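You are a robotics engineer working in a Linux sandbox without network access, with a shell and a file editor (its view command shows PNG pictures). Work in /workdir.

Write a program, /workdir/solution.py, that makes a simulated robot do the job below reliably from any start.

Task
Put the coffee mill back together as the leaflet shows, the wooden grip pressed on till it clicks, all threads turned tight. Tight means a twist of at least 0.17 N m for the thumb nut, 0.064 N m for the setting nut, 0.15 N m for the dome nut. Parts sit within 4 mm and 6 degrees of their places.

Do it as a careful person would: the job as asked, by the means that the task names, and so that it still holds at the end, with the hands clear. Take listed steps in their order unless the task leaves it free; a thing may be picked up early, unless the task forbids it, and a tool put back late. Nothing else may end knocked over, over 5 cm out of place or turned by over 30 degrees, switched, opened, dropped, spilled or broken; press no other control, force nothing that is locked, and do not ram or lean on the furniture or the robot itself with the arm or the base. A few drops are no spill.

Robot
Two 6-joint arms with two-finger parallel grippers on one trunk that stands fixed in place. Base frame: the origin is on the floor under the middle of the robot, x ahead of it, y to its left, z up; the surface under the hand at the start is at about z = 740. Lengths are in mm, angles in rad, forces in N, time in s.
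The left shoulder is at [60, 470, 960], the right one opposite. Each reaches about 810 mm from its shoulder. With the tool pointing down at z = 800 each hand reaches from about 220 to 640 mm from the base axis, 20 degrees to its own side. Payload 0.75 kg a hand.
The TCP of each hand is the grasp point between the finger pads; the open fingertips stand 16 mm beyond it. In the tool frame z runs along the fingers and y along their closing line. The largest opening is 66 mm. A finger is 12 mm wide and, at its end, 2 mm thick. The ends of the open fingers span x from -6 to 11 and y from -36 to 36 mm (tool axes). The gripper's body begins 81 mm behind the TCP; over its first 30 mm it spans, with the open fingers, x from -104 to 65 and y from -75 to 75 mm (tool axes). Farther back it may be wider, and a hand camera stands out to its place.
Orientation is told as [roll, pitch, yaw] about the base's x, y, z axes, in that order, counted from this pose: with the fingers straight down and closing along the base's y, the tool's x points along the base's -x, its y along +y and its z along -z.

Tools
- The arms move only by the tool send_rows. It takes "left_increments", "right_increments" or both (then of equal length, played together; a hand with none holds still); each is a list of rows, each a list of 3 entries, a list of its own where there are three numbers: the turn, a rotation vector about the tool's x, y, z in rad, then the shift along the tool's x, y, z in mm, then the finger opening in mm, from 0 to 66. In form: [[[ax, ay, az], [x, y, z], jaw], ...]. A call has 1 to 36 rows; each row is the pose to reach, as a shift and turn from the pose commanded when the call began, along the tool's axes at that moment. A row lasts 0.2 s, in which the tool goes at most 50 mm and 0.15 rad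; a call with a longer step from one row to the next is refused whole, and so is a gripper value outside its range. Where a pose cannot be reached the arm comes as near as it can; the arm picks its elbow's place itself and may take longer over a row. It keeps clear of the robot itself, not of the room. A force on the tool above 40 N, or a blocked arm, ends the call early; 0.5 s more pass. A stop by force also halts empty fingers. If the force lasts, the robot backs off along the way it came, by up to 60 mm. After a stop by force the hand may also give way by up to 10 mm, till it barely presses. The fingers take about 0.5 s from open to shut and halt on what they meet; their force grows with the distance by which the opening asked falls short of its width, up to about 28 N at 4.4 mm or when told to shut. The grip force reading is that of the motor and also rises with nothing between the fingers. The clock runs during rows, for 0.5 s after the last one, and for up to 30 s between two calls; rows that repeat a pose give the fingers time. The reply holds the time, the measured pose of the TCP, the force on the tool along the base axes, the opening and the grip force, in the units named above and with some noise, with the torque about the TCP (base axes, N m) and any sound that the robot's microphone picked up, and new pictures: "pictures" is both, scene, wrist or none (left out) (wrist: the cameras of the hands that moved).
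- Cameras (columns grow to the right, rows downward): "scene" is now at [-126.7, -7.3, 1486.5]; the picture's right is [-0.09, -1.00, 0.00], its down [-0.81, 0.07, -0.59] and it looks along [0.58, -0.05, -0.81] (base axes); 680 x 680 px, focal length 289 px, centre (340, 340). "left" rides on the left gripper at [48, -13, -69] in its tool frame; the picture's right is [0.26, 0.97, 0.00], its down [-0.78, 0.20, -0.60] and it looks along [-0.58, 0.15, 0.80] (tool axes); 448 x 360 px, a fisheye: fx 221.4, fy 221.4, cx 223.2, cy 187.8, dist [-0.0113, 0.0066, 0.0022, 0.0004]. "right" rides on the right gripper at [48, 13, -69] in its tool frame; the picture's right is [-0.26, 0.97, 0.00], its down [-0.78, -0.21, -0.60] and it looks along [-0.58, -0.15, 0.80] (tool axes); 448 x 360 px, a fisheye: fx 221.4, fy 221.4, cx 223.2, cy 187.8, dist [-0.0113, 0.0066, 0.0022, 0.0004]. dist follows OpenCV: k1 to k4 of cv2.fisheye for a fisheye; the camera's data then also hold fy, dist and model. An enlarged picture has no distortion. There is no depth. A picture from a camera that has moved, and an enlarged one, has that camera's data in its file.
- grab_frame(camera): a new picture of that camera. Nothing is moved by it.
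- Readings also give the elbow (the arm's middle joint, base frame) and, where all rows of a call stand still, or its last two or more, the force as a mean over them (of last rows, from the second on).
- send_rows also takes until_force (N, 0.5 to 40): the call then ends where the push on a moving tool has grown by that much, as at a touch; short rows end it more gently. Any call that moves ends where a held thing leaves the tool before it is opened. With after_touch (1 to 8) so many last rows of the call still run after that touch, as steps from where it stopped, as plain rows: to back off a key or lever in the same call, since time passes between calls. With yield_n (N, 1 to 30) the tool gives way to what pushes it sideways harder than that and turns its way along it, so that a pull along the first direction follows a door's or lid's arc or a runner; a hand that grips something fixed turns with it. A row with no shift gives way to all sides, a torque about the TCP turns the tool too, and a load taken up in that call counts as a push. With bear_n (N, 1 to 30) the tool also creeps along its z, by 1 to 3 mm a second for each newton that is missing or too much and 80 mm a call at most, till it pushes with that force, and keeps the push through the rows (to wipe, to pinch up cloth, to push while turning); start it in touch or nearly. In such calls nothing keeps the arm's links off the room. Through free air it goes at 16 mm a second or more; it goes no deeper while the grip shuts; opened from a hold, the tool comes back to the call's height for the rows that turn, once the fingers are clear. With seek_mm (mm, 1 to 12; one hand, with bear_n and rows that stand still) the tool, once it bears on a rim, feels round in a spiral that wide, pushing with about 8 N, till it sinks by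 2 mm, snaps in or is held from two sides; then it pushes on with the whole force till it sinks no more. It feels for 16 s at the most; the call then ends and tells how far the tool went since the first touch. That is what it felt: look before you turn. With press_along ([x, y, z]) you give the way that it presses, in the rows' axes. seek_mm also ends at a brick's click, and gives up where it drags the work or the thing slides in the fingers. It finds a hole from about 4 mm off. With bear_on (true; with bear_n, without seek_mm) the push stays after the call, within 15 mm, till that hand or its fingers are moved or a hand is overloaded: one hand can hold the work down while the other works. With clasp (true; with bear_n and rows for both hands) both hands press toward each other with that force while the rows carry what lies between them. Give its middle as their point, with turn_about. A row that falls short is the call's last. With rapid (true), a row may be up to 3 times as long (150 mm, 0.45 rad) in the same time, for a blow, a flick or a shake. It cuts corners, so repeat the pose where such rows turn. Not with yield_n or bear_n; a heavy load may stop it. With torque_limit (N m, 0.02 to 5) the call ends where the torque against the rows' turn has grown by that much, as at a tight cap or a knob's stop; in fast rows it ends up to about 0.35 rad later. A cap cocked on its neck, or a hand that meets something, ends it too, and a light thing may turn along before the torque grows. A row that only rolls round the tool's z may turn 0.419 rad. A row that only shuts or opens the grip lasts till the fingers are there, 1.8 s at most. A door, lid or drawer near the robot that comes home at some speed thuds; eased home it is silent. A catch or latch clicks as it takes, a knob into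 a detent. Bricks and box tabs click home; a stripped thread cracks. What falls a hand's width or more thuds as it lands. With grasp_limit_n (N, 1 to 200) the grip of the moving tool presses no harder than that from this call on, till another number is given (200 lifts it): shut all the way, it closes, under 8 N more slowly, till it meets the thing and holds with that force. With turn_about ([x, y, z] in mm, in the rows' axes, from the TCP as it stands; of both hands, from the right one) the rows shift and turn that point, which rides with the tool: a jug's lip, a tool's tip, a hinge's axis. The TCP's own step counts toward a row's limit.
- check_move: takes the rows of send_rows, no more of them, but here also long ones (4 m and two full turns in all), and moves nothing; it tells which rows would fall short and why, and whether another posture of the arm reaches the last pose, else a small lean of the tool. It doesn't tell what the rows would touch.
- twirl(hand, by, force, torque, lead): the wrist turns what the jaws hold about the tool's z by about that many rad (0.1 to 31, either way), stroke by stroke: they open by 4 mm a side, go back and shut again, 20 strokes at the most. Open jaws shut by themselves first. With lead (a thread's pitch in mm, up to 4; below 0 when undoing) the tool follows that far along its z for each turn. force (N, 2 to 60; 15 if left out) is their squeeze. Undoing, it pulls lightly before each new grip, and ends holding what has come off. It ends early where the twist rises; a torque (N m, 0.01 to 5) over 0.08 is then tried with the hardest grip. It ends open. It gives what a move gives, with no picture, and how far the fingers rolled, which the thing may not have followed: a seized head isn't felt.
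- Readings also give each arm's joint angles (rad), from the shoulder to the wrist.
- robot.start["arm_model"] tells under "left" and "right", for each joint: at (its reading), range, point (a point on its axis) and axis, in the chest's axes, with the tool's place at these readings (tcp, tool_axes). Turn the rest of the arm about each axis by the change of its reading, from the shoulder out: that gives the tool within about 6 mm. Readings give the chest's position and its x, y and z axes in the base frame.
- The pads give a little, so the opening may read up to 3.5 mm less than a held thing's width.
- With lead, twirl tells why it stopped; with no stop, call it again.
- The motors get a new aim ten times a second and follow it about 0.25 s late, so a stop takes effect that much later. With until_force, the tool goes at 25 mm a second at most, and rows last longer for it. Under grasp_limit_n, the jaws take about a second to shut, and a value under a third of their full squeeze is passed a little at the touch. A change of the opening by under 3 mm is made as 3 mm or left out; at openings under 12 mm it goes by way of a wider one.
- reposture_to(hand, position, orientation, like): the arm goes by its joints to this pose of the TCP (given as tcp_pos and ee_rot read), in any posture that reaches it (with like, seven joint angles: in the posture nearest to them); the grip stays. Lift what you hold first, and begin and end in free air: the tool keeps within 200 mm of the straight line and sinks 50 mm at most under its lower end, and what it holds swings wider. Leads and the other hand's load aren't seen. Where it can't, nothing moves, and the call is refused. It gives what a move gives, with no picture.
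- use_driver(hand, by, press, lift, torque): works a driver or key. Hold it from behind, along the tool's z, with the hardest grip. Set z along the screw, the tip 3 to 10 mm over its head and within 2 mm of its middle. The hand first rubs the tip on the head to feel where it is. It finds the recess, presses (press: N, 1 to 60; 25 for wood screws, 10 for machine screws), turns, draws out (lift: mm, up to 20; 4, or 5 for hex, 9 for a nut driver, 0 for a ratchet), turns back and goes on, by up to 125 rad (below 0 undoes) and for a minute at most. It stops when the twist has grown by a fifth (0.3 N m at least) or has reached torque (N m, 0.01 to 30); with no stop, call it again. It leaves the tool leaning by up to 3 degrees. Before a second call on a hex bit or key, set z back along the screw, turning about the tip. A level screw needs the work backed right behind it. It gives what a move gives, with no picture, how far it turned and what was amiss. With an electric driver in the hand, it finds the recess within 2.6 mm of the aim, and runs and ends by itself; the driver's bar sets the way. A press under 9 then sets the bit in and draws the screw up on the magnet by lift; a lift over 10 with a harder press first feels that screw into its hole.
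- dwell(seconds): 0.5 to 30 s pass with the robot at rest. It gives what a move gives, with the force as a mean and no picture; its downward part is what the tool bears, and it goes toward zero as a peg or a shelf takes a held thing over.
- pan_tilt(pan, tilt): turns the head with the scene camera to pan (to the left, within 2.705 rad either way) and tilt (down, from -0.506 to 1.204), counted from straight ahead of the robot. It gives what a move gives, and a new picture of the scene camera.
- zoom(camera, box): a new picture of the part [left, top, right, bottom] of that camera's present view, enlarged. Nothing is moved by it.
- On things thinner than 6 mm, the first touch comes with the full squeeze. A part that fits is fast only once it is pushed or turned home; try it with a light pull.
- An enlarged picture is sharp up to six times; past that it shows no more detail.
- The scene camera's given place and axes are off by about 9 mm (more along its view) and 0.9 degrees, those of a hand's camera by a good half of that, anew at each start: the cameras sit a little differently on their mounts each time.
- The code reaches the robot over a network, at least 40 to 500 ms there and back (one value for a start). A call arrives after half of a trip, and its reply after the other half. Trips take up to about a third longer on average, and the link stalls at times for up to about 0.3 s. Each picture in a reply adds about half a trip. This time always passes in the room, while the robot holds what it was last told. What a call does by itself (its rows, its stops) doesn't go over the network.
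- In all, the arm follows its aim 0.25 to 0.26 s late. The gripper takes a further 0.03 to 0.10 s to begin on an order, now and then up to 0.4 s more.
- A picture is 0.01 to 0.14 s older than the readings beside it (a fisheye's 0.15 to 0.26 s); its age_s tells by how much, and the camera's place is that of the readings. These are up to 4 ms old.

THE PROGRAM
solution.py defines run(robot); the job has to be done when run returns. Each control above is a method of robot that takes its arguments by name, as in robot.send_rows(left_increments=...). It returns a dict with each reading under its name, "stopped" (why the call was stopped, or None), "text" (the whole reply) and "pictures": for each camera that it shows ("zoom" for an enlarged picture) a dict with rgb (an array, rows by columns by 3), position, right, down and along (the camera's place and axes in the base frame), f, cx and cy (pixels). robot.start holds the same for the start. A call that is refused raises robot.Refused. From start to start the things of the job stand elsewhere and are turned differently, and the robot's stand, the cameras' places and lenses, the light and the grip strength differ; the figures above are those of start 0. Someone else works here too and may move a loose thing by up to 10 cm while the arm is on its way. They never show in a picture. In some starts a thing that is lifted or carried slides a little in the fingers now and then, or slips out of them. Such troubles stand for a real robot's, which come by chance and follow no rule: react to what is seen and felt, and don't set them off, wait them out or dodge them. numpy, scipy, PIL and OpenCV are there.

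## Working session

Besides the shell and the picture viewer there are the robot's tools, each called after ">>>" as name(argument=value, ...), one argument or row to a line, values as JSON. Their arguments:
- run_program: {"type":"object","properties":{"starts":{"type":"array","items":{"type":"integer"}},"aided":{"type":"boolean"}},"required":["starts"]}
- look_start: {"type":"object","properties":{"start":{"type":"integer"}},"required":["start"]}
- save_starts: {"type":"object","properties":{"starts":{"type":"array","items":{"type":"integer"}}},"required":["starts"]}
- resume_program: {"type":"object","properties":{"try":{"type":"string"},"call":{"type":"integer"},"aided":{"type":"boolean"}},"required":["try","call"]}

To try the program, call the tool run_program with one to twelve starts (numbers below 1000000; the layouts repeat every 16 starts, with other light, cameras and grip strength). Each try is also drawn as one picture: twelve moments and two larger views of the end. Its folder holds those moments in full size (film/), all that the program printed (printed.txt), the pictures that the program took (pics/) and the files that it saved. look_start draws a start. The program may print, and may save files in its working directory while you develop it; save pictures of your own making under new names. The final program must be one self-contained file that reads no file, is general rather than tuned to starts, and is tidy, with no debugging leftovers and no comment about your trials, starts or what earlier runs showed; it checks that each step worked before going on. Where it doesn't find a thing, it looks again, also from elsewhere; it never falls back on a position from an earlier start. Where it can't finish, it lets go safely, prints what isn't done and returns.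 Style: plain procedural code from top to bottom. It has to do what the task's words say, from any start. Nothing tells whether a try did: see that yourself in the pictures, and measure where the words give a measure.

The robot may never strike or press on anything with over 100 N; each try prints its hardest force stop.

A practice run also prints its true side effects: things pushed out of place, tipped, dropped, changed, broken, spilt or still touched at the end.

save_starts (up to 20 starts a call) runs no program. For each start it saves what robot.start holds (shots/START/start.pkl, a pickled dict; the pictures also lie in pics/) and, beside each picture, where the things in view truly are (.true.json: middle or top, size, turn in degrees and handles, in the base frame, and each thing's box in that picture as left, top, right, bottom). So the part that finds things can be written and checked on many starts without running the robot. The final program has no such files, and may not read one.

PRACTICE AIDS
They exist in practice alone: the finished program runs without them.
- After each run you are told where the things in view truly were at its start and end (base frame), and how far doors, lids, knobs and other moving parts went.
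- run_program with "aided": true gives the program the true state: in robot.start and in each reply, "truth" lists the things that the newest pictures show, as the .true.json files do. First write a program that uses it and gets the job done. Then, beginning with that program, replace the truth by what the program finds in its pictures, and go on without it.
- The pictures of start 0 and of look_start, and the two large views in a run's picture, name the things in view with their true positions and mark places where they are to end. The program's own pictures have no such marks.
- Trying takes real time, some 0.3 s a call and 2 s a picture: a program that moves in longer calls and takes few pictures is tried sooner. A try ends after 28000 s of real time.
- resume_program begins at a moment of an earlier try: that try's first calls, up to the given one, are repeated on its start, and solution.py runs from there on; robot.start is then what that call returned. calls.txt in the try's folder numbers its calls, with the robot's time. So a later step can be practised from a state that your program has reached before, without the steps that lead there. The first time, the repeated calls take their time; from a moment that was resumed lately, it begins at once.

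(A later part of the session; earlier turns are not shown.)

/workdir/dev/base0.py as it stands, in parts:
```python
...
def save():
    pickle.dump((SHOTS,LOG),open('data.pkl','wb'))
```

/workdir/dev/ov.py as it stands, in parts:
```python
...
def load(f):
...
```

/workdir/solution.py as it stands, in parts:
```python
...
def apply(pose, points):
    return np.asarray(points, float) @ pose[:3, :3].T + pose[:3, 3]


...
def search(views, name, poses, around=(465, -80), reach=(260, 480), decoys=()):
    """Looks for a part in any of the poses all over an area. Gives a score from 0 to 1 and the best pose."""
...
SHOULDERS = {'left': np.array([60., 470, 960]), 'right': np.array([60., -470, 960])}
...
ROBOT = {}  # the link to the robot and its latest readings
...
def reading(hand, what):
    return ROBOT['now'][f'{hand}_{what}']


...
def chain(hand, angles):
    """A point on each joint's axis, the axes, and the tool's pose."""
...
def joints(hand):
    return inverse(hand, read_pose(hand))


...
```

```bash
cd /workdir && sed -n 90,290p runs/063_start108/calls.txt | awk '{printf "%s:%s:%s ", $1,$2,substr($4,1,5)}'; echo; ls runs/063_start108/pics | grep png | awk -F_ '$1>=90 && $1<=300' | tr '\n' ' '; cat src/5_plan.py
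```

```text
90:189.2:send_ 91:189.6:zoom 92:193.8:send_ 93:195.4:send_ 94:197.2:send_ 95:198.4:send_ 96:199.5:send_ 97:200.7:send_ 98:201.9:send_ 99:203.2:send_ 100:204.5:send_ 101:205.7:send_ 102:207.3:send_ 103:211.0:send_ 104:213.6:send_ 105:216.0:send_ 106:217.8:send_ 107:219.1:repos 108:220.6:send_ 109:222.0:send_ 110:223.5:send_ 111:225.2:send_ 112:230.0:send_ 113:231.2:repos 114:232.4:repos 115:232.8:zoom 116:233.6:zoom 117:234.3:zoom 118:242.0:send_ 119:242.6:zoom 120:243.2:zoom 121:244.0:zoom 122:251.6:send_ 123:252.0:zoom 124:252.7:zoom 125:253.4:zoom 126:262.0:send_ 127:262.5:zoom 128:265.9:send_ 129:268.0:send_ 130:269.1:send_ 131:270.3:send_ 132:271.5:send_ 133:272.7:send_ 134:274.0:send_ 135:275.2:send_ 136:276.8:send_ 137:280.4:send_ 138:282.8:send_ 139:285.2:send_ 140:288.0:send_ 141:289.2:repos 142:290.8:send_ 143:292.2:send_ 144:293.8:send_ 145:296.1:send_ 146:298.1:send_ 147:299.8:send_ 148:301.7:send_ 149:302.9:send_ 150:304.0:send_ 151:305.2:send_ 152:306.3:send_ 153:307.6:send_ 154:308.8:send_ 155:310.3:send_ 156:311.9:send_ 157:315.6:send_ 158:316.1:zoom 159:318.0:send_ 160:323.2:send_ 161:324.4:repos 162:325.6:repos 163:330.9:send_ 164:331.4:zoom 165:334.9:send_ 166:336.7:send_ 167:337.9:send_ 168:339.1:send_ 169:340.3:send_ 170:341.5:send_ 171:342.7:send_ 172:343.8:send_ 173:345.4:send_ 174:348.6:send_ 175:351.0:send_ 176:353.5:send_ 177:356.0:send_ 178:357.1:repos 179:358.7:send_ 180:360.2:send_ 181:361.8:send_ 182:363.8:send_ 183:365.6:send_ 184:367.3:send_ 185:369.1:send_ 186:370.2:send_ 187:371.4:send_ 188:372.5:send_ 189:373.7:send_ 190:374.9:send_ 191:376.1:send_ 192:377.2:send_ 193:378.4:send_ 194:379.6:send_ 195:380.7:send_ 196:382.4:send_ 197:384.0:send_ 198:387.6:send_ 199:388.0:zoom 200:389.7:send_ 201:394.7:send_ 202:395.9:repos 203:397.1:repos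 204:402.7:send_ 205:403.1:zoom 206:406.5:send_ 207:408.4:send_ 208:409.5:send_ 209:410.7:send_ 210:412.0:send_ 211:413.2:send_ 212:414.4:send_ 213:415.5:send_ 214:417.1:send_ 215:420.5:send_ 216:422.9:send_ 217:425.3:send_ 218:428.1:send_ 219:429.4:repos 220:431.0:send_ 221:432.4:send_ 222:434.1:send_ 223:436.2:send_ 224:438.2:send_ 225:440.0:send_ 226:441.2:send_ 227:442.3:send_ 228:443.5:send_ 229:444.7:send_ 230:445.9:send_ 231:447.0:send_ 232:448.3:send_ 233:449.4:send_ 234:450.7:send_ 235:451.9:send_ 236:453.0:send_ 237:454.7:send_ 238:456.2:send_ 239:459.8:send_ 240:460.3:zoom 241:462.2:send_ 242:467.5:send_ 243:468.7:repos 244:469.9:repos 245:475.5:send_ 246:476.0:zoom 247:479.7:send_ 248:481.5:send_ 249:482.7:send_ 250:483.9:send_ 251:485.1:send_ 252:486.3:send_ 253:487.6:send_ 254:488.8:send_ 255:489.9:send_ 256:491.1:send_ 257:492.6:send_ 258:496.2:send_ 259:498.6:send_ 260:501.1:send_ 261:509.3:send_ 262:510.7:send_ 263:513.5:send_ 264:515.1:send_ 265:516.9:send_ 266:518.1:send_ 267:519.3:send_ 268:520.6:send_ 269:521.8:send_ 270:523.0:send_ 271:524.4:send_ 272:525.6:send_ 273:526.8:send_ 274:528.0:send_ 275:529.6:send_ 276:531.1:send_ 277:535.2:send_ 278:535.8:zoom 279:542.9:send_ 280:551.2:send_ 281:551.6:grab_ 282:552.4:zoom 283:560.6:send_ 284:561.0:zoom 285:565.0:send_ 286:566.8:send_ 287:568.0:send_ 288:569.2:send_ 289:570.8:send_ 290:571.9:send_ 
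094_zoom.png 111_zoom.png 115_zoom.png 142_zoom.png 143_zoom.png 144_zoom.png 147_zoom.png 148_zoom.png 149_zoom.png 151_zoom.png 152_zoom.png 153_zoom.png 156_zoom.png 190_zoom.png 197_zoom.png 235_zoom.png 241_zoom.png 279_zoom.png 286_zoom.png # ---------------------------------------------------------------- grips and ways

FINGER_BULK = [(16, -6, 11, 0, 2), (-27, -19, 24, 0, 23), (-50, -28, 32, 5, 31), (-80, -28, 32, 6, 33)]
FINGER_PLANES = [np.unique(ConvexHull(corners).equations.round(4), axis=0) for corners in finger_slices(FINGER_BULK)]
BODY_BULK = [np.vstack([grid((-21, 21), (-75, 75), (-104, -80)), grid((-33, 33), (-25, 25), (-104, -80))]),
             grid((30, 65), (-29, 29), (-92, -65)), grid((-116, -20), (-24, 24), (-148, -96)),
             grid((-32, 32), (-32, 32), (-230, -100))]
BODY_CORNERS = np.vstack(BODY_BULK)
BODY_PLANES = [np.unique(ConvexHull(corners).equations.round(4), axis=0) for corners in BODY_BULK]
# The robot's own base plate, and a wall behind the parts that keeps the hands off the leaflet.
BOUNDS = np.vstack([grid((120, 150, 180), span(400, 8), (810, 830)),
                    [(730 + .15 * up, y, TABLE + up) for y in range(-560, -50, 12) for up in range(0, 360, 12)]])
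ANY_TILT = (-90, 90)
MAKESHIFT = 200  # the cost of a grip that will only do for moving a part on the table
CRAMPED = 2000  # the cost of a grip for which the fingers have to nudge something aside
WORK = dict(spot=None,  # where the mill is put together
            reserved=[],  # the room kept for it till it is there
            strays=set(),  # parts that have to be looked for
            missed=[])  # poses in which the fingers failed to grip


def opening_for(width):
    return min(66, max(width, 16) + 14)


def proper_grips(kind):
    """The ways to hold a part: the tool's pose in the part's frame, the width held and how much worse the grip is."""
    if kind == 'hopper':  # by its sloping wall
        wall = frame([0, -37.5, 24], turn([np.radians(27), 0, 0]))
        return [(wall @ aim([0, 0, 0], yaw, tilt) @ frame([-2, 0, -8]), 3, abs(tilt))
                for yaw in (0, 180) for tilt in (0, -20, 20)]
    spots = {  # x, y, height of the fingertips, directions of the tool, width
        'case': [(-52.9, y, z, (90, -90), 8) for y in (-12, 0, 12) for z in (66, 71)]
        + [(x, -49.7, z, (0,), 14.3) for x in (-12, 0) for z in (66, 71)],
        'board': [(41.2, 0, 1.5, (90, -90), 41.6), (0, 41.2, 1.5, (0, 180), 41.6)],
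        'tray': [(-26, 0, 14, (0, 180), 56.8)],
        'ring': [(0, 0, 17, (0,), 52)],
        'spindle': [(0, 0, 82, (0,), 8)],
        'bridge': [(0, 0, -3, (90,), 18)],
        'thumb': [(0, 0, 2.5, (15,), 24.1)],
        'spacer': [(0, 0, 2.5, (0,), 16)],
        'setting': [(0, 0, 2, (0,), 32.3)],
        'crank': [(0, 0, 2, (78, 90, 102, -78, -90, -102), 19.2)],
        'collar': [(0, 0, 2, (0,), 18)],
        'dome': [(0, 0, 2, (22.5,), 23.3)],
        'grip': [(0, 0, 19, (0,), 28)]}[kind]
    grips = []
    for x, y, low, yaws, width in spots:
        for tilt in (0, 12, 24, 35, 43, 50, 56, -12, -24, -35, -43, -50):
            height = low + 5 * np.cos(np.radians(tilt)) + 8.5 * abs(np.sin(np.radians(tilt)))
            pads = frame([0 if kind == 'dome' and not tilt else -2 - (tilt > 0), 0, -11])
            worse = max(tilt, -1.3 * tilt) + min(abs(x), abs(y))
            grips += [(aim([x, y, height], yaw, tilt) @ pads, width, worse) for yaw in yaws]
    return grips


def makeshift_grips(kind):
    """Ways to hold a part from any side, for when it has fallen or is hemmed in."""
    if kind == 'board':
        return [(flat(yaw=askew) @ grip, width + abs(askew) / 7.5, worse + MAKESHIFT + 5 * abs(askew))
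                for grip, width, worse in proper_grips(kind) for askew in (-9, 9, -18, 18)]
    spots = {  # the place between the pads, the stance in which the closing line is level, its direction, the width
        'case': [((52.9, 0, 75), 0, 90, 8), ((0, 49.7, 75), 0, 0, 14.3)],
        'tray': [((0, 0, 18), 0, 0, 56.8)] + [((5, y, 24), 0, 0, 3.8) for y in (-26.5, 26.5)]
        + [((5, y, 15.6), 90, 0, 31.3) for y in (-23, 23)],
        'ring': [((0, 0, 22), 0, 0, 52), ((0, 0, 9), 0, 0, 40.2)],
        'spindle': [((0, 0, 42), 0, 0, 8)],
        'hopper': [((0, 28.8, 3), 0, 0, 3), ((0, 0, 2), 0, 0, 60.8)],
        'bridge': [((0, y, 2.9), roll, 90, width) for y in span(40, 20) for roll, width in ((0, 18), (90, 5.8))],
        'thumb': [((0, 0, 8), 0, 0, 24.1)],
        'spacer': [((0, 0, 6), 0, 0, 16)],
        'setting': [((0, 0, 5), 0, 18, 32.3)],
        'crank': [((0, 0, 7), 0, 90, 19.2), ((0, 0, 6.9), 90, 90, 13.8), ((0, -80.2, 17), 0, 0, 6.4)]
        + [((0, y, 2.6), roll, 90, width) for y in (-30, -52) for roll, width in ((0, 10.8), (90, 5.3))],
        'collar': [((0, 0, 4), 0, 0, 18)],
        'dome': [((0, 0, 6), 0, 0, 23.3)],
        'grip': [((0, 0, 27), 0, 0, 28), ((0, 0, 9), 0, 0, 17.8)]}[kind]
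    return [(frame(place, stance(kind, roll)[:3, :3].T) @ aim([0, 0, 0], yaw + about, tilt) @ frame([-2, 0, -11]),
             width, MAKESHIFT + norm(place - DOTS[kind].mean(0)))
            for place, roll, yaw, width in spots for about in all_round(1 + (kind in (*SYMMETRY, 'hopper')))
            for tilt in all_round(36)]


# Grips come in families, whose members differ only by a turn that the part's shape doesn't show.
GRIPS = {kind: [([flat(yaw=yaw) @ grip for yaw in all_round({**SYMMETRY, **FLATS}.get(kind, 24))], width, worse)
                for grip, width, worse in proper_grips(kind) + makeshift_grips(kind)] for kind in TINTS}


def obstacles(*apart_from):
    """Dots on all that stands in the way. The loose spindle counts as upright, as a part that goes on will make it."""
    poses = dict(THINGS, spindle=seat_of('spindle')) if 'spindle' in BUILT else THINGS
    dots = [dots_of(name, pose) for name, pose in poses.items() if name not in apart_from]
    return np.vstack([BOUNDS, *WORK['reserved'], *dots])


def gaps(pose, opening, dots):
    """How far the dots stay from the gripper's body and from its fingers."""
    dots = apply(inv(pose), dots)
    dots = dots[(np.abs(dots - [-25, 0, -105]) < [115, 100, 145]).all(1)]
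    beside = np.c_[dots[:, 0], np.abs(dots[:, 1]) - opening / 2, dots[:, 2]]
    return [min((planes[:, :3] @ near.T + planes[:, 3:]).max(0).min(initial=25) for planes in bulk)
            for near, bulk in ((dots, BODY_PLANES), (beside, FINGER_PLANES))]


def strain(hand, pose, rise=0):
    """How awkward a pose is for the arm; infinite where it can't reach it, or rise from it."""
    angles = np.array([angles_for(hand, pose), angles_for(hand, raised(pose, rise))])
    if (angles < LOWEST).any() or (angles > HIGHEST).any():
        return np.inf
    _, shoulder, elbow, forearm, _, wrist = angles[0]
    return (1000 * max(0, shoulder - 1.34) + 60 * max(0, .75 - elbow) + 200 * max(0, .6 - angles[:, 2].min())
            + 10 * abs(forearm) + 3 * abs(wrist))


def sunk(pose, opening):
    """How far the fingertips would reach into the table."""
    return max(0, TABLE + .5 - apply(pose, grid((-2, 9), (-opening / 2, opening / 2), [16]))[:, 2].min())


def holds(name, pose, wanted, leaving=False):
    """For each wanted hand and family of grips that can hold a part in a pose: the least cost and its grip."""
    kind, dots, own = kind_of(name), obstacles(name), dots_of(name, pose)
    dots = dots[norm(dots[:, :2] - pose[:2, 3], axis=1) < 230]
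    rise = ENTRIES[kind][1] + 8 if own[:, 2].min() > TABLE + 50 else 60
    best = {}
    for hand, family in wanted:
        grips, width, _ = GRIPS[kind][family]
        for grip in grips:
            there, opening = pose @ grip, opening_for(width)
            headroom = (BODY_CORNERS @ there[2, :3]).min() + there[2, 3] - TABLE
            if headroom < 1.5 or sunk(there, opening) > 6 + 8 * leaving:
                continue
            cost = strain(hand, there, rise) + 100 * abs(there[2, 1]) + 10 * sunk(there, opening)
            if cost >= best.get((hand, family), [np.inf])[0]:
                continue
            body, fingers = np.min([gaps(raised(there, up), opening - 6 * leaving, dots) for up in (0, 30)], 0)
            own_body, own_fingers = np.min([gaps(raised(there, up), opening, own) for up in (0, 8)], 0)
            room = min(body, fingers + 2, 2 * own_body, headroom)
            if min(body, 2 * own_body) < 1.5 or own_fingers < -.5 or leaving and room < 1.5:
                continue
            cost += (200 / room if room > 1.5 else CRAMPED + 100 * (1.5 - room)) + 60 * (own_fingers < .8)
            cost += 300 * sum(norm(change_to(there, miss) * [1, 1, 1, 40, 40, 40]) < 14 for miss in WORK['missed'])
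            if cost < best.get((hand, family), [np.inf])[0]:
                best[hand, family] = cost, grip
    return best


def any_hold(name):
    return [(hand, family) for hand in ARMS for family in range(len(GRIPS[kind_of(name)]))]


def final_holds(name, goal, tilts):
    """The proper grips with which a part can be left at its goal, with the tool's tilt within limits."""
    families = [family for family, (grips, _, worse) in enumerate(GRIPS[kind_of(name)]) if worse < MAKESHIFT
                and tilts[0] - 3 < -np.degrees(np.arcsin((goal @ grips[0])[2, 0])) < tilts[1] + 3]
    return holds(name, goal, [(hand, family) for hand in ARMS for family in families], True)


def best_carry(name, taking, leaving, goal):
    """The best of the holds that do for both taking and leaving: cost, hand, grip, width and the part's end pose."""
    plans = [(np.inf,)]
    for hand, family in sorted(taking.keys() & leaving.keys()):
        (cost, grip), (more, last_grip) = taking[hand, family], leaving[hand, family]
        _, width, worse = GRIPS[kind_of(name)][family]
        plans.append((cost + more + worse, hand, grip, width, goal @ last_grip @ inv(grip)))
    return min(plans, key=lambda plan: plan[0])


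def lifted(hand, angles, height):
    """The joint angles with the tool brought up to a height, and drawn in where the arm is too short for that."""
    pose = true_pose(hand, angles)
    if pose[2, 3] > height - 5:
        return angles
    for inward in range(0, 120, 10):
        step = [*unit(SHOULDERS[hand][:2] - pose[:2, 3]) * inward, height - pose[2, 3]]
        angles = angles_for(hand, frame(step) @ pose)
        if angles[2] > .55:
            break
    return np.clip(angles, LOWEST - .2, HIGHEST + [0, 0, 0, .2, 0, .2])


def room_along(hand, corners, dots):
    """The least room that the hand and its load have on a way, apart from near its ends."""
    arm = ARMS[hand]
    poses = [true_pose(hand, angles) for a, b in zip(corners, corners[1:])
             for angles in np.linspace(a, b, 2 + int(np.abs(b - a) @ [22, 22, 14, 7, 7, 3]))]
    tree, room = cKDTree(dots), 25
    for pose in poses:
        here = min(gaps(pose, arm['width'] if arm['held'] else arm['jaw'], dots))
        if arm['held']:
            load = dots_of(arm['held'], pose @ inv(arm['grip']))
            load = load[::len(load) // 400 + 1]
            here = min(here, tree.query(load, distance_upper_bound=25)[0].min(), load[:, 2].min() - TABLE)
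        from_end = min(norm(change_to(pose, end) * [1, 1, 1, 60, 60, 60]) for end in (poses[0], poses[-1]))
        room = min(room, here + max(0, 20 - from_end / 4))
    return room


def travel(hand, pose, speed=36):
    """Goes to a pose by the lowest way that clears everything."""
    arm = ARMS[hand]
    if arm['held'] != 'case':
        arm['bias'] = np.zeros(6)
    start, end, dots, ways = arm['goal'], angles_for(hand, pose), obstacles(arm['held'])[::3], []
    for height in np.arange(min(pose[2, 3], tool(hand)[2, 3], 1000), 1070, 30):
        corners = [start, lifted(hand, start, height), lifted(hand, end, height), end]
        ways.append((room_along(hand, corners, dots), corners))
        if ways[-1][0] > 19:
            break
    corners = max(ways, key=lambda way: way[0])[1]
    follow(hand, [angles for a, b in zip(corners, corners[1:]) if a is not b
                  for angles in path_between(hand, a, b, speed, False)])


def park(*hands):
    for hand in hands:
        pose = aim([340, 390 * np.sign(SHOULDERS[hand][1]), 1020], 0)
        if norm(tool(hand)[:3, 3] - pose[:3, 3]) > 30 and not ARMS[hand]['barring']:
            travel(hand, pose)


def other(hand):
    return 'left' if hand == 'right' else 'right'


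def hover_over(place, height):
    """Brings an open hand to a height over a place, or higher if there is no room there.

    Yields that hand twice: with its camera on one side of the place, and on the other.
    """
    dots, ways = obstacles()[::2], [(np.inf, None, ())]
    for more, yaw, tilt in grid((0, 40, 80, 130), all_round(12), (0, 24, 43)):
        poses = [aim(place, yaw, tilt) @ flat(0, 0, -height - more, about) for about in (-65, 65)]
        if min(min(gaps(pose, 66, dots)) for pose in poses) > 18:
            ways += [(max(strain(hand, pose) for pose in poses) + tilt + 2 * more, hand, poses) for hand in ARMS]
    _, hand, poses = min(ways, key=lambda way: way[0])
    for pose in poses:
        park(other(hand))
        ARMS[hand]['jaw'] = 66
        travel(hand, pose)
        yield hand
```

```bash
cd /workdir && python3 - <<'E'
from PIL import Image, ImageDraw
n=['111','115','142','143','144','147','148','149','156','190','197','235','241','279','286']
W=320
im=Image.new('RGB',(W*5,W*3))
for i,k in enumerate(n):
    a=Image.open(f'runs/063_start108/pics/{k}_zoom.png').convert('RGB'); a.thumbnail((W,W)); ImageDraw.Draw(a).text((4,4),k,fill='yellow'); im.paste(a,(i%5*W,i//5*W))
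im.save('/tmp/a.png')
E
cat src/9_dev.py | head -90; cat dev/mid.py
```

```text
# ================================================================ development hook
import time as _time, pickle as _pickle, base64 as _b64, traceback as _tb, resource as _res
np.set_printoptions(precision=1, suppress=True, linewidth=220)
cv2.setNumThreads(1)
_N = {'mill case': 'case', 'grounds tray': 'tray', 'top board': 'board', 'burr ring': 'ring', 'burr spindle': 'spindle', 'red hopper': 'hopper', 'iron bridge': 'bridge', 'white spacer': 'spacer', 'mill crank': 'crank', 'brass collar': 'collar', 'thumb nut': 'thumb', 'setting nut': 'setting', 'dome nut': 'dome', 'wooden grip': 'grip'}
_D = dict(n=0, truth=[], log=[], view=None, fit=None, pic=None)
_G = globals()
def _p(*a): print(f"[{_D['n']} {ROBOT['now'].get('t', 0):.0f}s]", *a, file=_D['f'], flush=True)
def _wrap(name):
    def deco(f):
        if name in _G:
            old = _G[name]; _G[name] = lambda *a, **k: f(old, *a, **k)
    return deco
def _desc(T): return f"{T[:3,3]} az{(np.degrees(np.arctan2(T[1,1],T[0,1]))+90)%360-180:.0f}/t{-np.degrees(np.arcsin(T[2,0])):.0f}"
def _err(name, pose=None):
    pose = THINGS[name] if pose is None else pose; k = kind_of(name); V = SHAPES[k]['corners']
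    c = apply(pose, (V.min(0) + V.max(0)) / 2); T = [t for t in _D['truth'] if _N.get(t['name']) == k]
    if not T: return f'{name} {pose[:3,3]} y{yaw_of(pose):.1f} t{tilt_of(pose):.1f}'
    t = min(T, key=lambda t: norm(c - t['centre'])); m = 360 / {**SYMMETRY, **FLATS}.get(k, 1e9)
    return f"{name} {pose[:3,3]} y{yaw_of(pose):.0f} ERR{c - t['centre']} dy{(yaw_of(pose) - t['yaw'] - 90 + m / 2) % m - m / 2:.1f} t{tilt_of(pose):.1f}/{t.get('tilt')}"
@_wrap('call')
def _(old, control, **k):
    r = old(control, **k); _D['n'] += 1
    if r.get('pictures'): _D['truth'] = r.get('truth') or []
    _D['log'].append((_D['n'], control, {'k': list(k)} | {a: b for a, b in r.items() if a not in ('pictures', 'text') and (a != 'truth' or r.get('pictures'))}))
    news = [l for l in r['text'].split('\n') if l and not l.startswith(('left', 'right', 'chest', 'head', 't:', 'stops so', 'picture')) or 'reach' in l]
    if news and control not in ('zoom', 'grab_frame', 'pan_tilt') or r.get('stopped'): _p('NEWS', control, str(news)[:300])
    return r
@_wrap('fit')
def _(old, views, pieces, *a):
    old(views, pieces, *a); _D['fit'] = views, pieces
def _draw(tag, which=-1):
    if not _D['fit']: return
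    views, pieces = _D['fit']; view = views[which]
    keep = {k: v for k, v in view.items() if k in ('f', 'centre', 'dist', 'size')}
    names = {id(s): k for k, s in SHAPES.items()}; names.update({id(FINGERS[s]): f'F{s}' for s in FINGERS}); names.update({id(FINGERTIPS[s]): f'T{s}' for s in FINGERS})
    pk = lambda shapes: [(names[id(s)], o) for s, o in shapes]
    _pickle.dump(dict(keep, n=view.get('n'), rig=view['rig']['pose'], mount=view['mount'], screens=pk(view['screens']), truth=_D['truth'], before=_D.get('before'),
                      pieces=[dict(t, shapes=pk(t['shapes'])) for t in view.get('shows', pieces)]), open(f"v{_D['n']:04d}_{tag.replace(' ', '')}.pkl", 'wb'))
def _state():
    strip = lambda v: {k: x for k, x in v.items() if k in ('f', 'centre', 'dist', 'size', 'mount')}
    return _pickle.dumps(dict(TURNS=TURNS, PLAY=PLAY, THINGS=THINGS, BUILT=BUILT, WORK=WORK, n=_D['n'], ARMS={h: {k: strip(v) if k == 'lens' else v for k, v in a.items()} for h, a in ARMS.items()},
                              SCENE={k: strip(v) if k == 'view' else v for k, v in SCENE.items()}, now={k: v for k, v in ROBOT['now'].items() if k.startswith(('left', 'right'))}))
@_wrap('view_of')
def _(old, *a):
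    _D['before'] = _state(); return dict(old(*a), n=_D['n'])
@_wrap('search')
def _(old, views, name, *a, **k):
    r = old(views, name, *a, **k)
    if not k: _p('search', name, f'{r[0]:.2f}', None if r[1] is None else _err(name, r[1]))
    return r
@_wrap('search_any_way_up')
def _(old, views, name, *a, **k):
    r = old(views, name, *a, **k); _p('SEARCH', len(views), len(a), f'{r[0]:.2f}', name if r[1] is None else _err(name, r[1]))
    if a and r[1] is not None:
        for i, v in enumerate(views): _D['fit'] = [v], [part(name, (1, 1, 1, 1, 1, 1), r[1])]; _draw(f'sea{i}_' + name)
    return r
@_wrap('match')
def _(old, *a):
    r = old(*a); _D.setdefault('M', []).append(r); return r
@_wrap('recognise')
def _(old, views, name):
    _D['M'] = []; r = old(views, name); M = _D['M']; n = len(M) // 4; L = [(M[k + i], M[k + n + i]) for k in (0, 2 * n) for i in range(n)]
    L.sort(key=lambda p: -evidence(p[0]) - evidence(p[1]))
    _p('EXAMINE', r, _err(name), '|', ' '.join(f"{tilt_of(a['pose']):.0f}:{evidence(a):.0f}+{evidence(b):.0f}" for a, b in L[:5]))
    for i, v in enumerate(views): _D['fit'] = [v], [part(name, (1, 1, 1, 1, 1, 1))]; _draw(f'exa{i}_' + name)
    return r
@_wrap('find_mount')
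def _(old, hand):
    try: old(hand)
    finally: _p('mount', hand, change_to(ARMS[hand]['mount'], np.eye(4)) * [1, 1, 1, 57, 57, 57], f"{_D['fit'][0][0]['rig']['score']:.2f}"); _draw('mount', 0)
@_wrap('place_view')
def _(old, hand, view):
    r = old(hand, view); g = view['rig']; _p('place_view', hand, r, f"{g['score']:.2f}/{g['seen']}", change_to(g['pose'], g['guess']) * [1, 1, 1, 57, 57, 57]); _draw('cal'); return r
@_wrap('solve_errors')
def _(old, hand, views):
    old(hand, views); _D['res' + hand] = np.array([change_to(v['rig']['pose'], true_pose(hand, v['joints'])) * [1, 1, 1, 57, 57, 57] for v in views])
@_wrap('calibrate')
def _(old, views):
    old(views)
    for h in ARMS: _p('errors', h, np.degrees(ARMS[h]['errors'][:6]), ARMS[h]['errors'][6:], 'rms', (_D['res' + h] ** 2).mean(0) ** .5 * [1, 1, 1, 10, 10, 10], len(_D['res' + h]))
    _draw('scene', 1)
    if _D['truth']: call('grab_frame', camera='scene')
    for n in THINGS: _p('  ', _err(n))
@_wrap('locate')
def _(old, hand, name, *a):
    before = THINGS[name]; r = old(hand, name, *a); t = _D['fit'][1][0]
    _p('locate', hand, r, f"{t['score']:.2f}/{t['seen']}", 'moved', change_to(t['pose'], before)[:3], _err(name, t['pose'])); _draw('loc_' + name); return r
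@_wrap('locate_load')
"""mid.py RUN vpattern step last: build a solution that resumes at the picture of a v-file, recovering first"""
import sys,glob,pickle,os,subprocess
run,pat,step,last=sys.argv[1:5]
f=sorted(glob.glob(f'/workdir/runs/{run}/v{pat}*'))[0]; raw=pickle.load(open(f,'rb'))['before']
os.makedirs('/workdir/runs/tmp',exist_ok=True); open(f'/workdir/runs/tmp/state{step}.pkl','wb').write(raw)
open('/tmp/x_rec.py','w').write('def _main(robot):\n    ROBOT.update(link=robot, now=robot.start); any(succeeds(recover) for _ in range(3)); _run(robot)\n')
subprocess.run(['/workdir/mk.py',last,'tmp',step,'/tmp/x_rec.py']); print(f, pickle.loads(raw)['WORK']['strays'])
```

View /tmp/a.png

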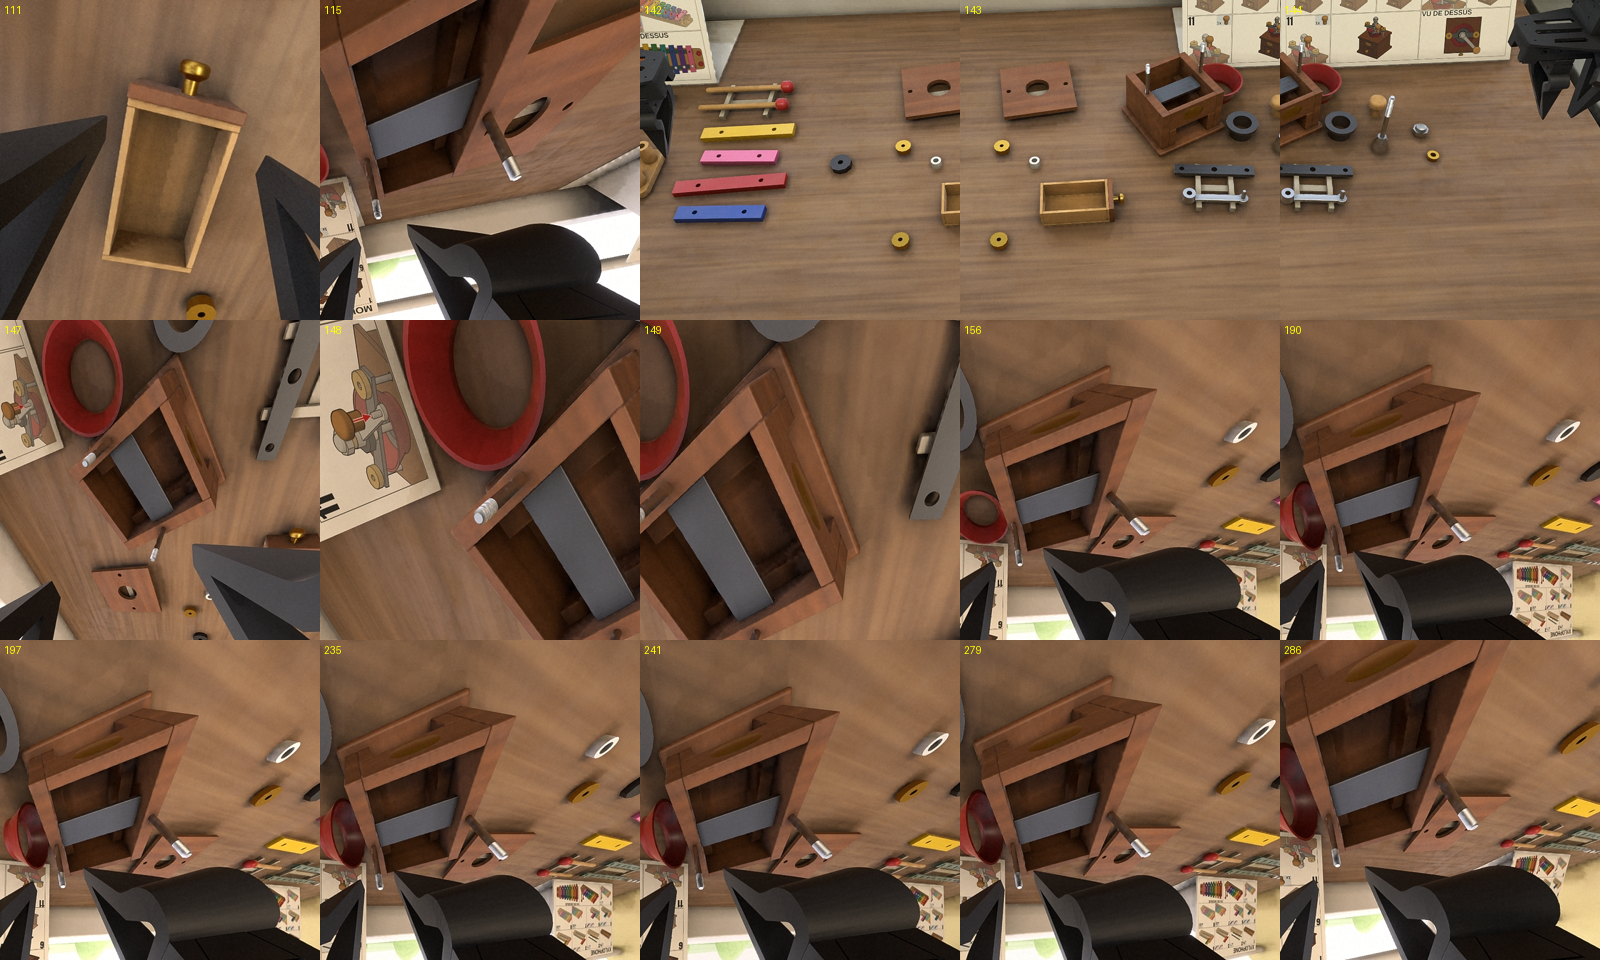

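```bash
cd /workdir && cat > /tmp/x_probe.py <<'E'
def run(robot):
    ROBOT.update(link=robot, now=robot.start)
    np.set_printoptions(precision=2, suppress=True, linewidth=200)
    print(robot.start['text'][:400])
    print('q', joints('right'), 'tcp', reading('right', 'tcp_pos'), reading('right', 'ee_rot'), 'F', reading('right', 'force'), reading('right', 'moment'), reading('right', 'width'))
    r = robot.grab_frame(camera='scene')
    for t in r.get('truth', []):
        if t['name'] in ('mill case', 'red hopper', 'burr ring'): print(t['name'], t['centre'], t['yaw'], t.get('tilt'))
    robot.zoom(camera='scene', box=[330, 220, 460, 350])
E
cp backup/solution_final_063.py solution.py && cat /tmp/x_probe.py >> solution.py
```

```text
(no output)
```

>>> resume_program(
  try="063_start108",
  call=138,
  aided=true,
)

```text
start 108: the program ran to its end; ended at 284 s after 2 calls; force stops 0; side effects: mill case is still touched; picture: runs/064_start108/film.png
truly, at the start (base frame, mm): mill case middle [645.0, -52.0, 812.0], turned -80.0 degrees; grounds tray middle [410.0, 35.0, 757.0], turned -56.0 degrees; top board middle [692.0, 123.0, 754.0], turned -82.0 degrees; burr ring middle [580.0, -210.0, 752.0], turned -63.0 degrees; burr spindle middle [542.0, -276.0, 797.0], turned -98.0 degrees; red hopper middle [678.0, -191.0, 756.0], turned -92.0 degrees; iron bridge middle [490.0, -160.0, 753.0], turned -95.0 degrees; white spacer middle [528.0, 121.0, 746.0], turned -86.0 degrees; mill crank middle [436.0, -154.0, 761.0], turned -95.0 degrees; brass collar middle [516.0, -356.0, 744.0], turned -99.0 degrees; thumb nut middle [561.0, 175.0, 746.0], turned -94.0 degrees; thumb nut middle [380.0, 164.0, 746.0], turned -91.0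 degrees; setting nut middle [534.0, 273.0, 745.0], turned -93.0 degrees; dome nut middle [571.0, -349.0, 749.0], turned -95.0 degrees; wooden grip middle [619.0, -285.0, 759.0], turned -108.0 degrees; bridge rest middle [463.0, -157.0, 745.0], turned -95.0 degrees
truly, at the end (base frame, mm): mill case middle [611.0, -94.0, 839.0], turned -63.0 degrees; grounds tray middle [438.0, 44.0, 757.0], turned 1.0 degrees; top board middle [692.0, 123.0, 754.0], turned -82.0 degrees; burr ring middle [580.0, -217.0, 752.0], turned -67.0 degrees; burr spindle middle [542.0, -276.0, 797.0], turned -98.0 degrees; red hopper middle [678.0, -191.0, 756.0], turned -92.0 degrees; iron bridge middle [490.0, -160.0, 753.0], turned -95.0 degrees; white spacer middle [528.0, 121.0, 746.0], turned -86.0 degrees; mill crank middle [436.0, -154.0, 761.0], turned -95.0 degrees; brass collar middle [516.0, -356.0, 744.0], turned -99.0 degrees; thumb nut middle [561.0, 175.0, 746.0], turned -94.0 degrees; thumb nut middle [380.0, 164.0, 746.0], turned -91.0 degrees; setting nut middle [534.0, 273.0, 745.0], turned -93.0 degrees; dome nut middle [571.0, -349.0, 749.0], turned -95.0 degrees; wooden grip middle [619.0, -285.0, 759.0], turned -108.0 degrees; bridge rest middle [463.0, -157.0, 745.0], turned -95.0 degrees
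t: 282.8
left_tcp_pos: [330.4, 393.1, 1024.8]
left_ee_rot: [-0.039, 0.03, 0.03]
left_force: [0.1, 0.2, 0.1]
left_moment: [-0.02, -0.02, -0.07]
left_width: 66.1
left_grip_force: 0.0
left_joint angles: [0.244, -0.237, 0.0, 1.946, 0.047, 1.452, 0.267]
left_elbow: [48.0, 473.0, 1265.8]
right_tcp_pos: [622.5, -146.8, 861.6]
right_ee_rot: [0.053, -0.396, 0.424]
right_force: [4.4, 1.7, -5.8]
right_moment
q [0.52 1.12 0.61 0.02 1.01 0.07] tcp [622.5, -146.8, 861.6] [0.053, -0.396, 0.424] F [4.4, 1.7, -5.8] [-0.25, 0.06, -0.01] 13.6
mill case [611.0, -94.0, 838.0] -63.0 2
burr ring [580.0, -217.0, 752.0] -67.0 0
red hopper [678.0, -191.0, 756.0] -92.0 0
```

>>> resume_program(
  try="063_start108",
  call=140,
  aided=true,
)

```text
start 108: the program ran to its end; ended at 290 s after 2 calls; force stops 0; side effects: mill case is still touched; picture: runs/065_start108/film.png
truly, at the start (base frame, mm): mill case middle [645.0, -52.0, 812.0], turned -80.0 degrees; grounds tray middle [410.0, 35.0, 757.0], turned -56.0 degrees; top board middle [692.0, 123.0, 754.0], turned -82.0 degrees; burr ring middle [580.0, -210.0, 752.0], turned -63.0 degrees; burr spindle middle [542.0, -276.0, 797.0], turned -98.0 degrees; red hopper middle [678.0, -191.0, 756.0], turned -92.0 degrees; iron bridge middle [490.0, -160.0, 753.0], turned -95.0 degrees; white spacer middle [528.0, 121.0, 746.0], turned -86.0 degrees; mill crank middle [436.0, -154.0, 761.0], turned -95.0 degrees; brass collar middle [516.0, -356.0, 744.0], turned -99.0 degrees; thumb nut middle [561.0, 175.0, 746.0], turned -94.0 degrees; thumb nut middle [380.0, 164.0, 746.0], turned -91.0 degrees; setting nut middle [534.0, 273.0, 745.0], turned -93.0 degrees; dome nut middle [571.0, -349.0, 749.0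], turned -95.0 degrees; wooden grip middle [619.0, -285.0, 759.0], turned -108.0 degrees; bridge rest middle [463.0, -157.0, 745.0], turned -95.0 degrees
truly, at the end (base frame, mm): mill case middle [574.0, -91.0, 835.0], turned -59.0 degrees; grounds tray middle [438.0, 44.0, 757.0], turned 1.0 degrees; top board middle [692.0, 123.0, 754.0], turned -82.0 degrees; burr ring middle [580.0, -217.0, 752.0], turned -67.0 degrees; burr spindle middle [542.0, -276.0, 797.0], turned -98.0 degrees; red hopper middle [678.0, -191.0, 756.0], turned -92.0 degrees; iron bridge middle [490.0, -160.0, 753.0], turned -95.0 degrees; white spacer middle [528.0, 121.0, 746.0], turned -86.0 degrees; mill crank middle [436.0, -154.0, 761.0], turned -95.0 degrees; brass collar middle [516.0, -356.0, 744.0], turned -99.0 degrees; thumb nut middle [561.0, 175.0, 746.0], turned -94.0 degrees; thumb nut middle [380.0, 164.0, 746.0], turned -91.0 degrees; setting nut middle [534.0, 273.0, 745.0], turned -93.0 degrees; dome nut middle [571.0, -349.0, 749.0], turned -95.0 degrees; wooden grip middle [619.0, -285.0, 759.0], turned -108.0 degrees; bridge rest middle [463.0, -157.0, 745.0], turned -95.0 degrees
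t: 288.0
left_tcp_pos: [330.4, 393.1, 1024.7]
left_ee_rot: [-0.039, 0.03, 0.03]
left_force: [0.2, 0.2, 0.1]
left_moment: [-0.02, -0.01, -0.06]
left_width: 66.1
left_grip_force: 0.0
left_joint angles: [0.244, -0.236, 0.0, 1.946, 0.047, 1.452, 0.269]
left_elbow: [48.0, 473.0, 1265.8]
right_tcp_pos: [588.5, -137.3, 860.0]
right_ee_rot: [0.047, -0.304, 0.516]
right_force: [-8.1, -5.7, -5.2]
right_mome
q [0.55 1.08 0.68 0.04 1.08 0.01] tcp [588.5, -137.3, 860.0] [0.047, -0.304, 0.516] F [-8.1, -5.7, -5.2] [-0.14, -0.12, 0.06] 13.6
mill case [574.0, -91.0, 835.0] -59.0 7
burr ring [580.0, -217.0, 752.0] -67.0 0
red hopper [678.0, -191.0, 756.0] -92.0 0
```

>>> resume_program(
  try="063_start108",
  call=177,
  aided=true,
)

```text
start 108: the program ran to its end; ended at 358 s after 2 calls; force stops 1, the hardest at 40 N; side effects: mill case is still touched; picture: runs/066_start108/film.png
truly, at the start (base frame, mm): mill case middle [645.0, -52.0, 812.0], turned -80.0 degrees; grounds tray middle [410.0, 35.0, 757.0], turned -56.0 degrees; top board middle [692.0, 123.0, 754.0], turned -82.0 degrees; burr ring middle [580.0, -210.0, 752.0], turned -63.0 degrees; burr spindle middle [542.0, -276.0, 797.0], turned -98.0 degrees; red hopper middle [678.0, -191.0, 756.0], turned -92.0 degrees; iron bridge middle [490.0, -160.0, 753.0], turned -95.0 degrees; white spacer middle [528.0, 121.0, 746.0], turned -86.0 degrees; mill crank middle [436.0, -154.0, 761.0], turned -95.0 degrees; brass collar middle [516.0, -356.0, 744.0], turned -99.0 degrees; thumb nut middle [561.0, 175.0, 746.0], turned -94.0 degrees; thumb nut middle [380.0, 164.0, 746.0], turned -91.0 degrees; setting nut middle [534.0, 273.0, 745.0], turned -93.0 degrees; dome nut middle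 [571.0, -349.0, 749.0], turned -95.0 degrees; wooden grip middle [619.0, -285.0, 759.0], turned -108.0 degrees; bridge rest middle [463.0, -157.0, 745.0], turned -95.0 degrees
truly, at the end (base frame, mm): mill case middle [590.0, -98.0, 839.0], turned -62.0 degrees; grounds tray middle [438.0, 44.0, 757.0], turned 1.0 degrees; top board middle [692.0, 123.0, 754.0], turned -82.0 degrees; burr ring middle [580.0, -217.0, 752.0], turned -67.0 degrees; burr spindle middle [542.0, -276.0, 797.0], turned -98.0 degrees; red hopper middle [670.0, -185.0, 773.0], turned -124.0 degrees; iron bridge middle [490.0, -160.0, 753.0], turned -95.0 degrees; white spacer middle [528.0, 121.0, 746.0], turned -86.0 degrees; mill crank middle [436.0, -154.0, 761.0], turned -95.0 degrees; brass collar middle [516.0, -356.0, 744.0], turned -99.0 degrees; thumb nut middle [561.0, 175.0, 746.0], turned -94.0 degrees; thumb nut middle [380.0, 164.0, 746.0], turned -91.0 degrees; setting nut middle [534.0, 273.0, 745.0], turned -93.0 degrees; dome nut middle [571.0, -349.0, 749.0], turned -95.0 degrees; wooden grip middle [619.0, -285.0, 759.0], turned -108.0 degrees; bridge rest middle [463.0, -157.0, 745.0], turned -95.0 degrees
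t: 356.0
left_tcp_pos: [331.6, 392.3, 1027.4]
left_ee_rot: [-0.039, 0.03, 0.03]
left_force: [-0.2, 0.3, 0.0]
left_moment: [-0.01, -0.02, -0.07]
left_width: 66.1
left_grip_force: 0.0
left_joint angles: [0.246, -0.234, 0.0, 1.934, 0.047, 1.461, 0.271]
left_elbow: [49.0, 473.0, 1265.8]
right_tcp_pos: [604.5, -148.7, 865.8]
right_ee_rot: [0.047, -0.319, 0.462]
right_force: [-3.7, -2.9, -4.1]
right_mom
q [0.52 1.1  0.62 0.03 1.1  0.05] tcp [604.5, -148.7, 865.8] [0.047, -0.319, 0.462] F [-3.7, -2.9, -4.1] [-0.15, -0.1, 0.06] 13.6
mill case [590.0, -98.0, 840.0] -62.0 6
burr ring [580.0, -217.0, 752.0] -67.0 0
red hopper [670.0, -185.0, 773.0] -124.0 69
```

```bash
cd /workdir && cp backup/solution_final_063.py solution.py && cat > dev/lift.py <<'E'
import sys,glob,pickle,re
import numpy as np
exec(open('/workdir/backup/solution_final_063.py').read())
np.set_printoptions(precision=2,suppress=True,linewidth=200)
def own(hand,q):
    points,axes,pose=chain(hand,q); w=0
    for mass,middle in ((.8,points[1:3].mean(0)),(.9,points[2:4].mean(0)),(.9,apply(pose,[-12,0,-115]))):
        w+=mass*.00981*norm((middle-points[1])[:2])
    return w
for q,c in (([.52,1.12,.61,.02,1.01,.07],[611,-94]),([.52,1.10,.62,.03,1.1,.05],[590,-98])):
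    print('108',own('right',np.array(q)),norm(np.array(c)-[60,-470]))
for d in sorted(glob.glob('/workdir/runs/05[3678]_*')):
    try: L=pickle.load(open(d+'/calls.pkl','rb'))
    except Exception as e: continue
    log=open(d+'/log.txt').read()
    m=[l for l in log.split('\n') if 'locate' in l and ' case ' in l and 'True' in l]
    if not m: continue
    n=int(m[0].split()[0][1:]); hand='right' if ' right ' in m[0] else 'left'
    p=np.array(re.search(r'case \[([^\]]*)\]',m[0]).group(1).split(),float)
    rows=[r for r in L if n<r[0]<n+45 and f'{hand}_width' in r[2] and r[2][f'{hand}_width']<16]
    if len(rows)<4: continue
    out=[]
    for r in rows[:4]:
        ROBOT['now']=r[2]; q=joints(hand); out.append((q,np.array(r[2][f'{hand}_tcp_pos']),r[2]['stopped'],r[2][f'{hand}_force'],r[2][f'{hand}_width']))
    c=p+out[1][1]-out[0][1]
    print(d[-12:],hand[0],'w',out[0][4],'own',[round(own(hand,o[0]),2) for o in out],'r %.0f'%norm((c-SHOULDERS[hand])[:2]),'dz',np.array([o[1][2]-out[0][1][2] for o in out[1:]]),'Fz',[o[3][2] for o in out[1:]],[o[2] for o in out if o[2]])
E
python3 dev/lift.py
```

```text
108 10.253824701833638 667.06596375471
108 10.148431944193522 647.5214282168583
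/053_start22 r w 13.7 own [np.float64(10.44), np.float64(9.39), np.float64(9.35), np.float64(9.25)] r 666 dz [ 5.8 29.9 54.1] Fz [-6.1, -6.6, -6.5] []
/053_start30 r w 13.6 own [np.float64(10.43), np.float64(9.36), np.float64(9.3), np.float64(9.23)] r 666 dz [ 3.2 25.  49.3] Fz [-5.9, -7.0, -6.4] []
/053_start34 r w 13.8 own [np.float64(10.17), np.float64(9.75), np.float64(9.68), np.float64(9.66)] r 668 dz [ 3.6 27.  50.9] Fz [-6.9, -6.6, -6.7] []
/053_start37 r w 13.7 own [np.float64(10.31), np.float64(9.59), np.float64(9.55), np.float64(9.48)] r 665 dz [ 3.8 30.9 54.2] Fz [-6.7, -6.2, -6.7] []
/053_start39 r w 13.7 own [np.float64(10.43), np.float64(9.5), np.float64(9.43), np.float64(9.37)] r 663 dz [ 5.9 31.5 56.5] Fz [-7.1, -6.7, -6.9] []
/053_start41 r w 13.7 own [np.float64(10.54), np.float64(9.51), np.float64(9.43), np.float64(9.37)] r 665 dz [ 4.9 30.5 53.9] Fz [-6.5, -6.1, -6.6] []
/053_start42 r w 13.7 own [np.float64(10.25), np.float64(9.63), np.float64(9.57), np.float64(9.49)] r 668 dz [ 4.7 27.8 52.9] Fz [-6.2, -6.4, -6.8] []
/053_start43 r w 7.8 own [np.float64(10.24), np.float64(10.01), np.float64(9.97), np.float64(9.96)] r 667 dz [ 4.  27.9 50.5] Fz [-5.4, -6.6, -6.3] []
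/053_start44 r w 13.8 own [np.float64(10.38), np.float64(9.4), np.float64(9.33), np.float64(9.26)] r 666 dz [ 3.7 26.  52.1] Fz [-6.6, -7.6, -6.2] []
/053_start45 r w 7.8 own [np.float64(10.04), np.float64(10.0), np.float64(9.98), np.float64(9.95)] r 656 dz [ 7.3 29.5 55.9] Fz [-5.2, -6.4, -6.6] []
/053_start47 r w 13.7 own [np.float64(10.14), np.float64(9.71), np.float64(9.66), np.float64(9.59)] r 669 dz [ 4.8 31.1 54.6] Fz [-6.9, -6.0, -5.8] []
/053_start48 r w 13.8 own [np.float64(10.16), np.float64(9.91), np.float64(9.87), np.float64(9.84)] r 664 dz [ 5.5 30.2 55.1] Fz [-6.5, -5.1, -5.6] []
s/056_start0 r w 13.7 own [np.float64(10.16), np.float64(9.93), np.float64(9.87), np.float64(9.84)] r 667 dz [ 3.4 28.3 53.6] Fz [-6.1, -5.9, -7.1] []
/056_start22 r w 13.7 own [np.float64(10.43), np.float64(9.38), np.float64(9.31), np.float64(9.26)] r 664 dz [ 4.3 28.2 53. ] Fz [-6.5, -6.7, -6.6] []
s/056_start7 r w 13.7 own [np.float64(10.43), np.float64(9.53), np.float64(9.49), np.float64(9.44)] r 661 dz [ 4.8 27.8 53.4] Fz [-5.0, -6.5, -5.8] []
s/056_start8 r w 13.7 own [np.float64(10.07), np.float64(10.06), np.float64(10.03), np.float64(9.99)] r 650 dz [ 4.9 29.3 53.1] Fz [-5.5, -5.3, -6.8] []
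/057_start22 r w 13.7 own [np.float64(10.46), np.float64(9.39), np.float64(9.31), np.float64(9.26)] r 663 dz [ 4.3 26.8 51.8] Fz [-6.1, -6.5, -7.0] []
/057_start43 r w 7.8 own [np.float64(10.26), np.float64(9.93), np.float64(9.91), np.float64(9.86)] r 666 dz [ 6.9 33.6 58.8] Fz [-5.9, -5.5, -6.4] []
/057_start49 r w 7.7 own [np.float64(10.32), np.float64(9.71), np.float64(9.65), np.float64(9.58)] r 668 dz [ 8.1 34.7 60.1] Fz [-7.0, -6.4, -4.9] []
/057_start50 r w 13.9 own [np.float64(10.2), np.float64(9.68), np.float64(9.63), np.float64(9.59)] r 667 dz [ 5.2 28.3 54.2] Fz [-5.3, -6.9, -7.5] []
/057_start51 r w 7.6 own [np.float64(10.3), np.float64(9.63), np.float64(9.57), np.float64(9.52)] r 666 dz [ 4.1 27.9 53.3] Fz [-6.0, -6.8, -5.5] []
/057_start52 r w 13.7 own [np.float64(10.37), np.float64(9.42), np.float64(9.39), np.float64(9.27)] r 664 dz [ 6.1 32.  56.2] Fz [-7.1, -6.4, -7.2] []
/057_start53 r w 13.7 own [np.float64(10.29), np.float64(9.57), np.float64(9.52), np.float64(9.46)] r 665 dz [ 3.8 30.6 54.9] Fz [-6.9, -7.7, -5.9] []
/057_start56 r w 13.8 own [np.float64(10.01), np.float64(10.02), np.float64(9.97), np.float64(9.94)] r 656 dz [ 8.2 34.8 60.6] Fz [-6.8, -7.5, -5.2] []
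/057_start58 r w 13.8 own [np.float64(10.28), np.float64(9.75), np.float64(9.68), np.float64(9.65)] r 666 dz [ 3.7 27.4 53.1] Fz [-6.1, -7.1, -7.1] []
/057_start60 r w 13.8 own [np.float64(10.36), np.float64(9.49), np.float64(9.43), np.float64(9.37)] r 667 dz [ 3.8 27.  51.6] Fz [-7.0, -5.9, -6.9] []
/057_start62 r w 13.9 own [np.float64(10.38), np.float64(9.23), np.float64(9.17), np.float64(9.09)] r 664 dz [ 2.9 28.9 53.4] Fz [-7.0, -7.2, -7.7] []
s/057_start7 r w 13.7 own [np.float64(10.43), np.float64(9.51), np.float64(9.45), np.float64(9.4)] r 661 dz [ 5.3 25.8 49.2] Fz [-5.8, -7.2, -7.0] []
/058_start16 r w 13.9 own [np.float64(10.18), np.float64(9.95), np.float64(9.9), np.float64(9.87)] r 667 dz [ 5.7 29.  53.4] Fz [-6.9, -6.2, -7.5] []
/058_start17 r w 7.6 own [np.float64(10.34), np.float64(9.7), np.float64(9.67), np.float64(9.63)] r 667 dz [ 6.9 32.  55.7] Fz [-7.8, -5.7, -6.1] []
/058_start20 r w 13.8 own [np.float64(10.36), np.float64(9.44), np.float64(9.4), np.float64(9.34)] r 664 dz [ 3.4 26.8 50.9] Fz [-6.5, -7.1, -5.6] []
/058_start21 r w 13.8 own [np.float64(10.32), np.float64(9.73), np.float64(9.7), np.float64(9.64)] r 666 dz [ 3.7 28.  53.3] Fz [-6.7, -6.0, -6.2] []
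/058_start23 r w 13.7 own [np.float64(10.43), np.float64(9.55), np.float64(9.5), np.float64(9.44)] r 664 dz [ 4.8 28.  53.7] Fz [-6.2, -7.7, -6.3] []
/058_start25 r w 13.6 own [np.float64(10.42), np.float64(9.5), np.float64(9.43), np.float64(9.38)] r 668 dz [ 4.7 29.6 53.6] Fz [-6.0, -7.2, -7.4] []
/058_start43 r w 7.8 own [np.float64(10.26), np.float64(9.94), np.float64(9.91), np.float64(9.89)] r 666 dz [ 5.6 28.2 54.9] Fz [-4.4, -6.2, -5.7] []
/058_start49 r w 7.7 own [np.float64(10.39), np.float64(9.71), np.float64(9.65), np.float64(9.62)] r 668 dz [ 6.8 29.6 56.1] Fz [-6.2, -6.7, -5.1] []
/058_start50 r w 13.9 own [np.float64(10.18), np.float64(9.66), np.float64(9.6), np.float64(9.54)] r 665 dz [ 5.  29.2 53.7] Fz [-6.6, -6.4, -6.4] []
/058_start52 r w 13.7 own [np.float64(10.37), np.float64(9.46), np.float64(9.39), np.float64(9.34)] r 665 dz [ 2.7 27.3 51.8] Fz [-6.8, -7.3, -5.9] []
/058_start60 r w 13.6 own [np.float64(10.35), np.float64(9.47), np.float64(9.43), np.float64(9.36)] r 666 dz [ 3.4 27.5 50.9] Fz [-5.7, -6.8, -6.0] []
s/058_start7 r w 13.7 own [np.float64(10.42), np.float64(9.53), np.float64(9.47), np.float64(9.41)] r 662 dz [ 4.3 29.4 53. ] Fz [-5.4, -7.1, -7.0] []
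```

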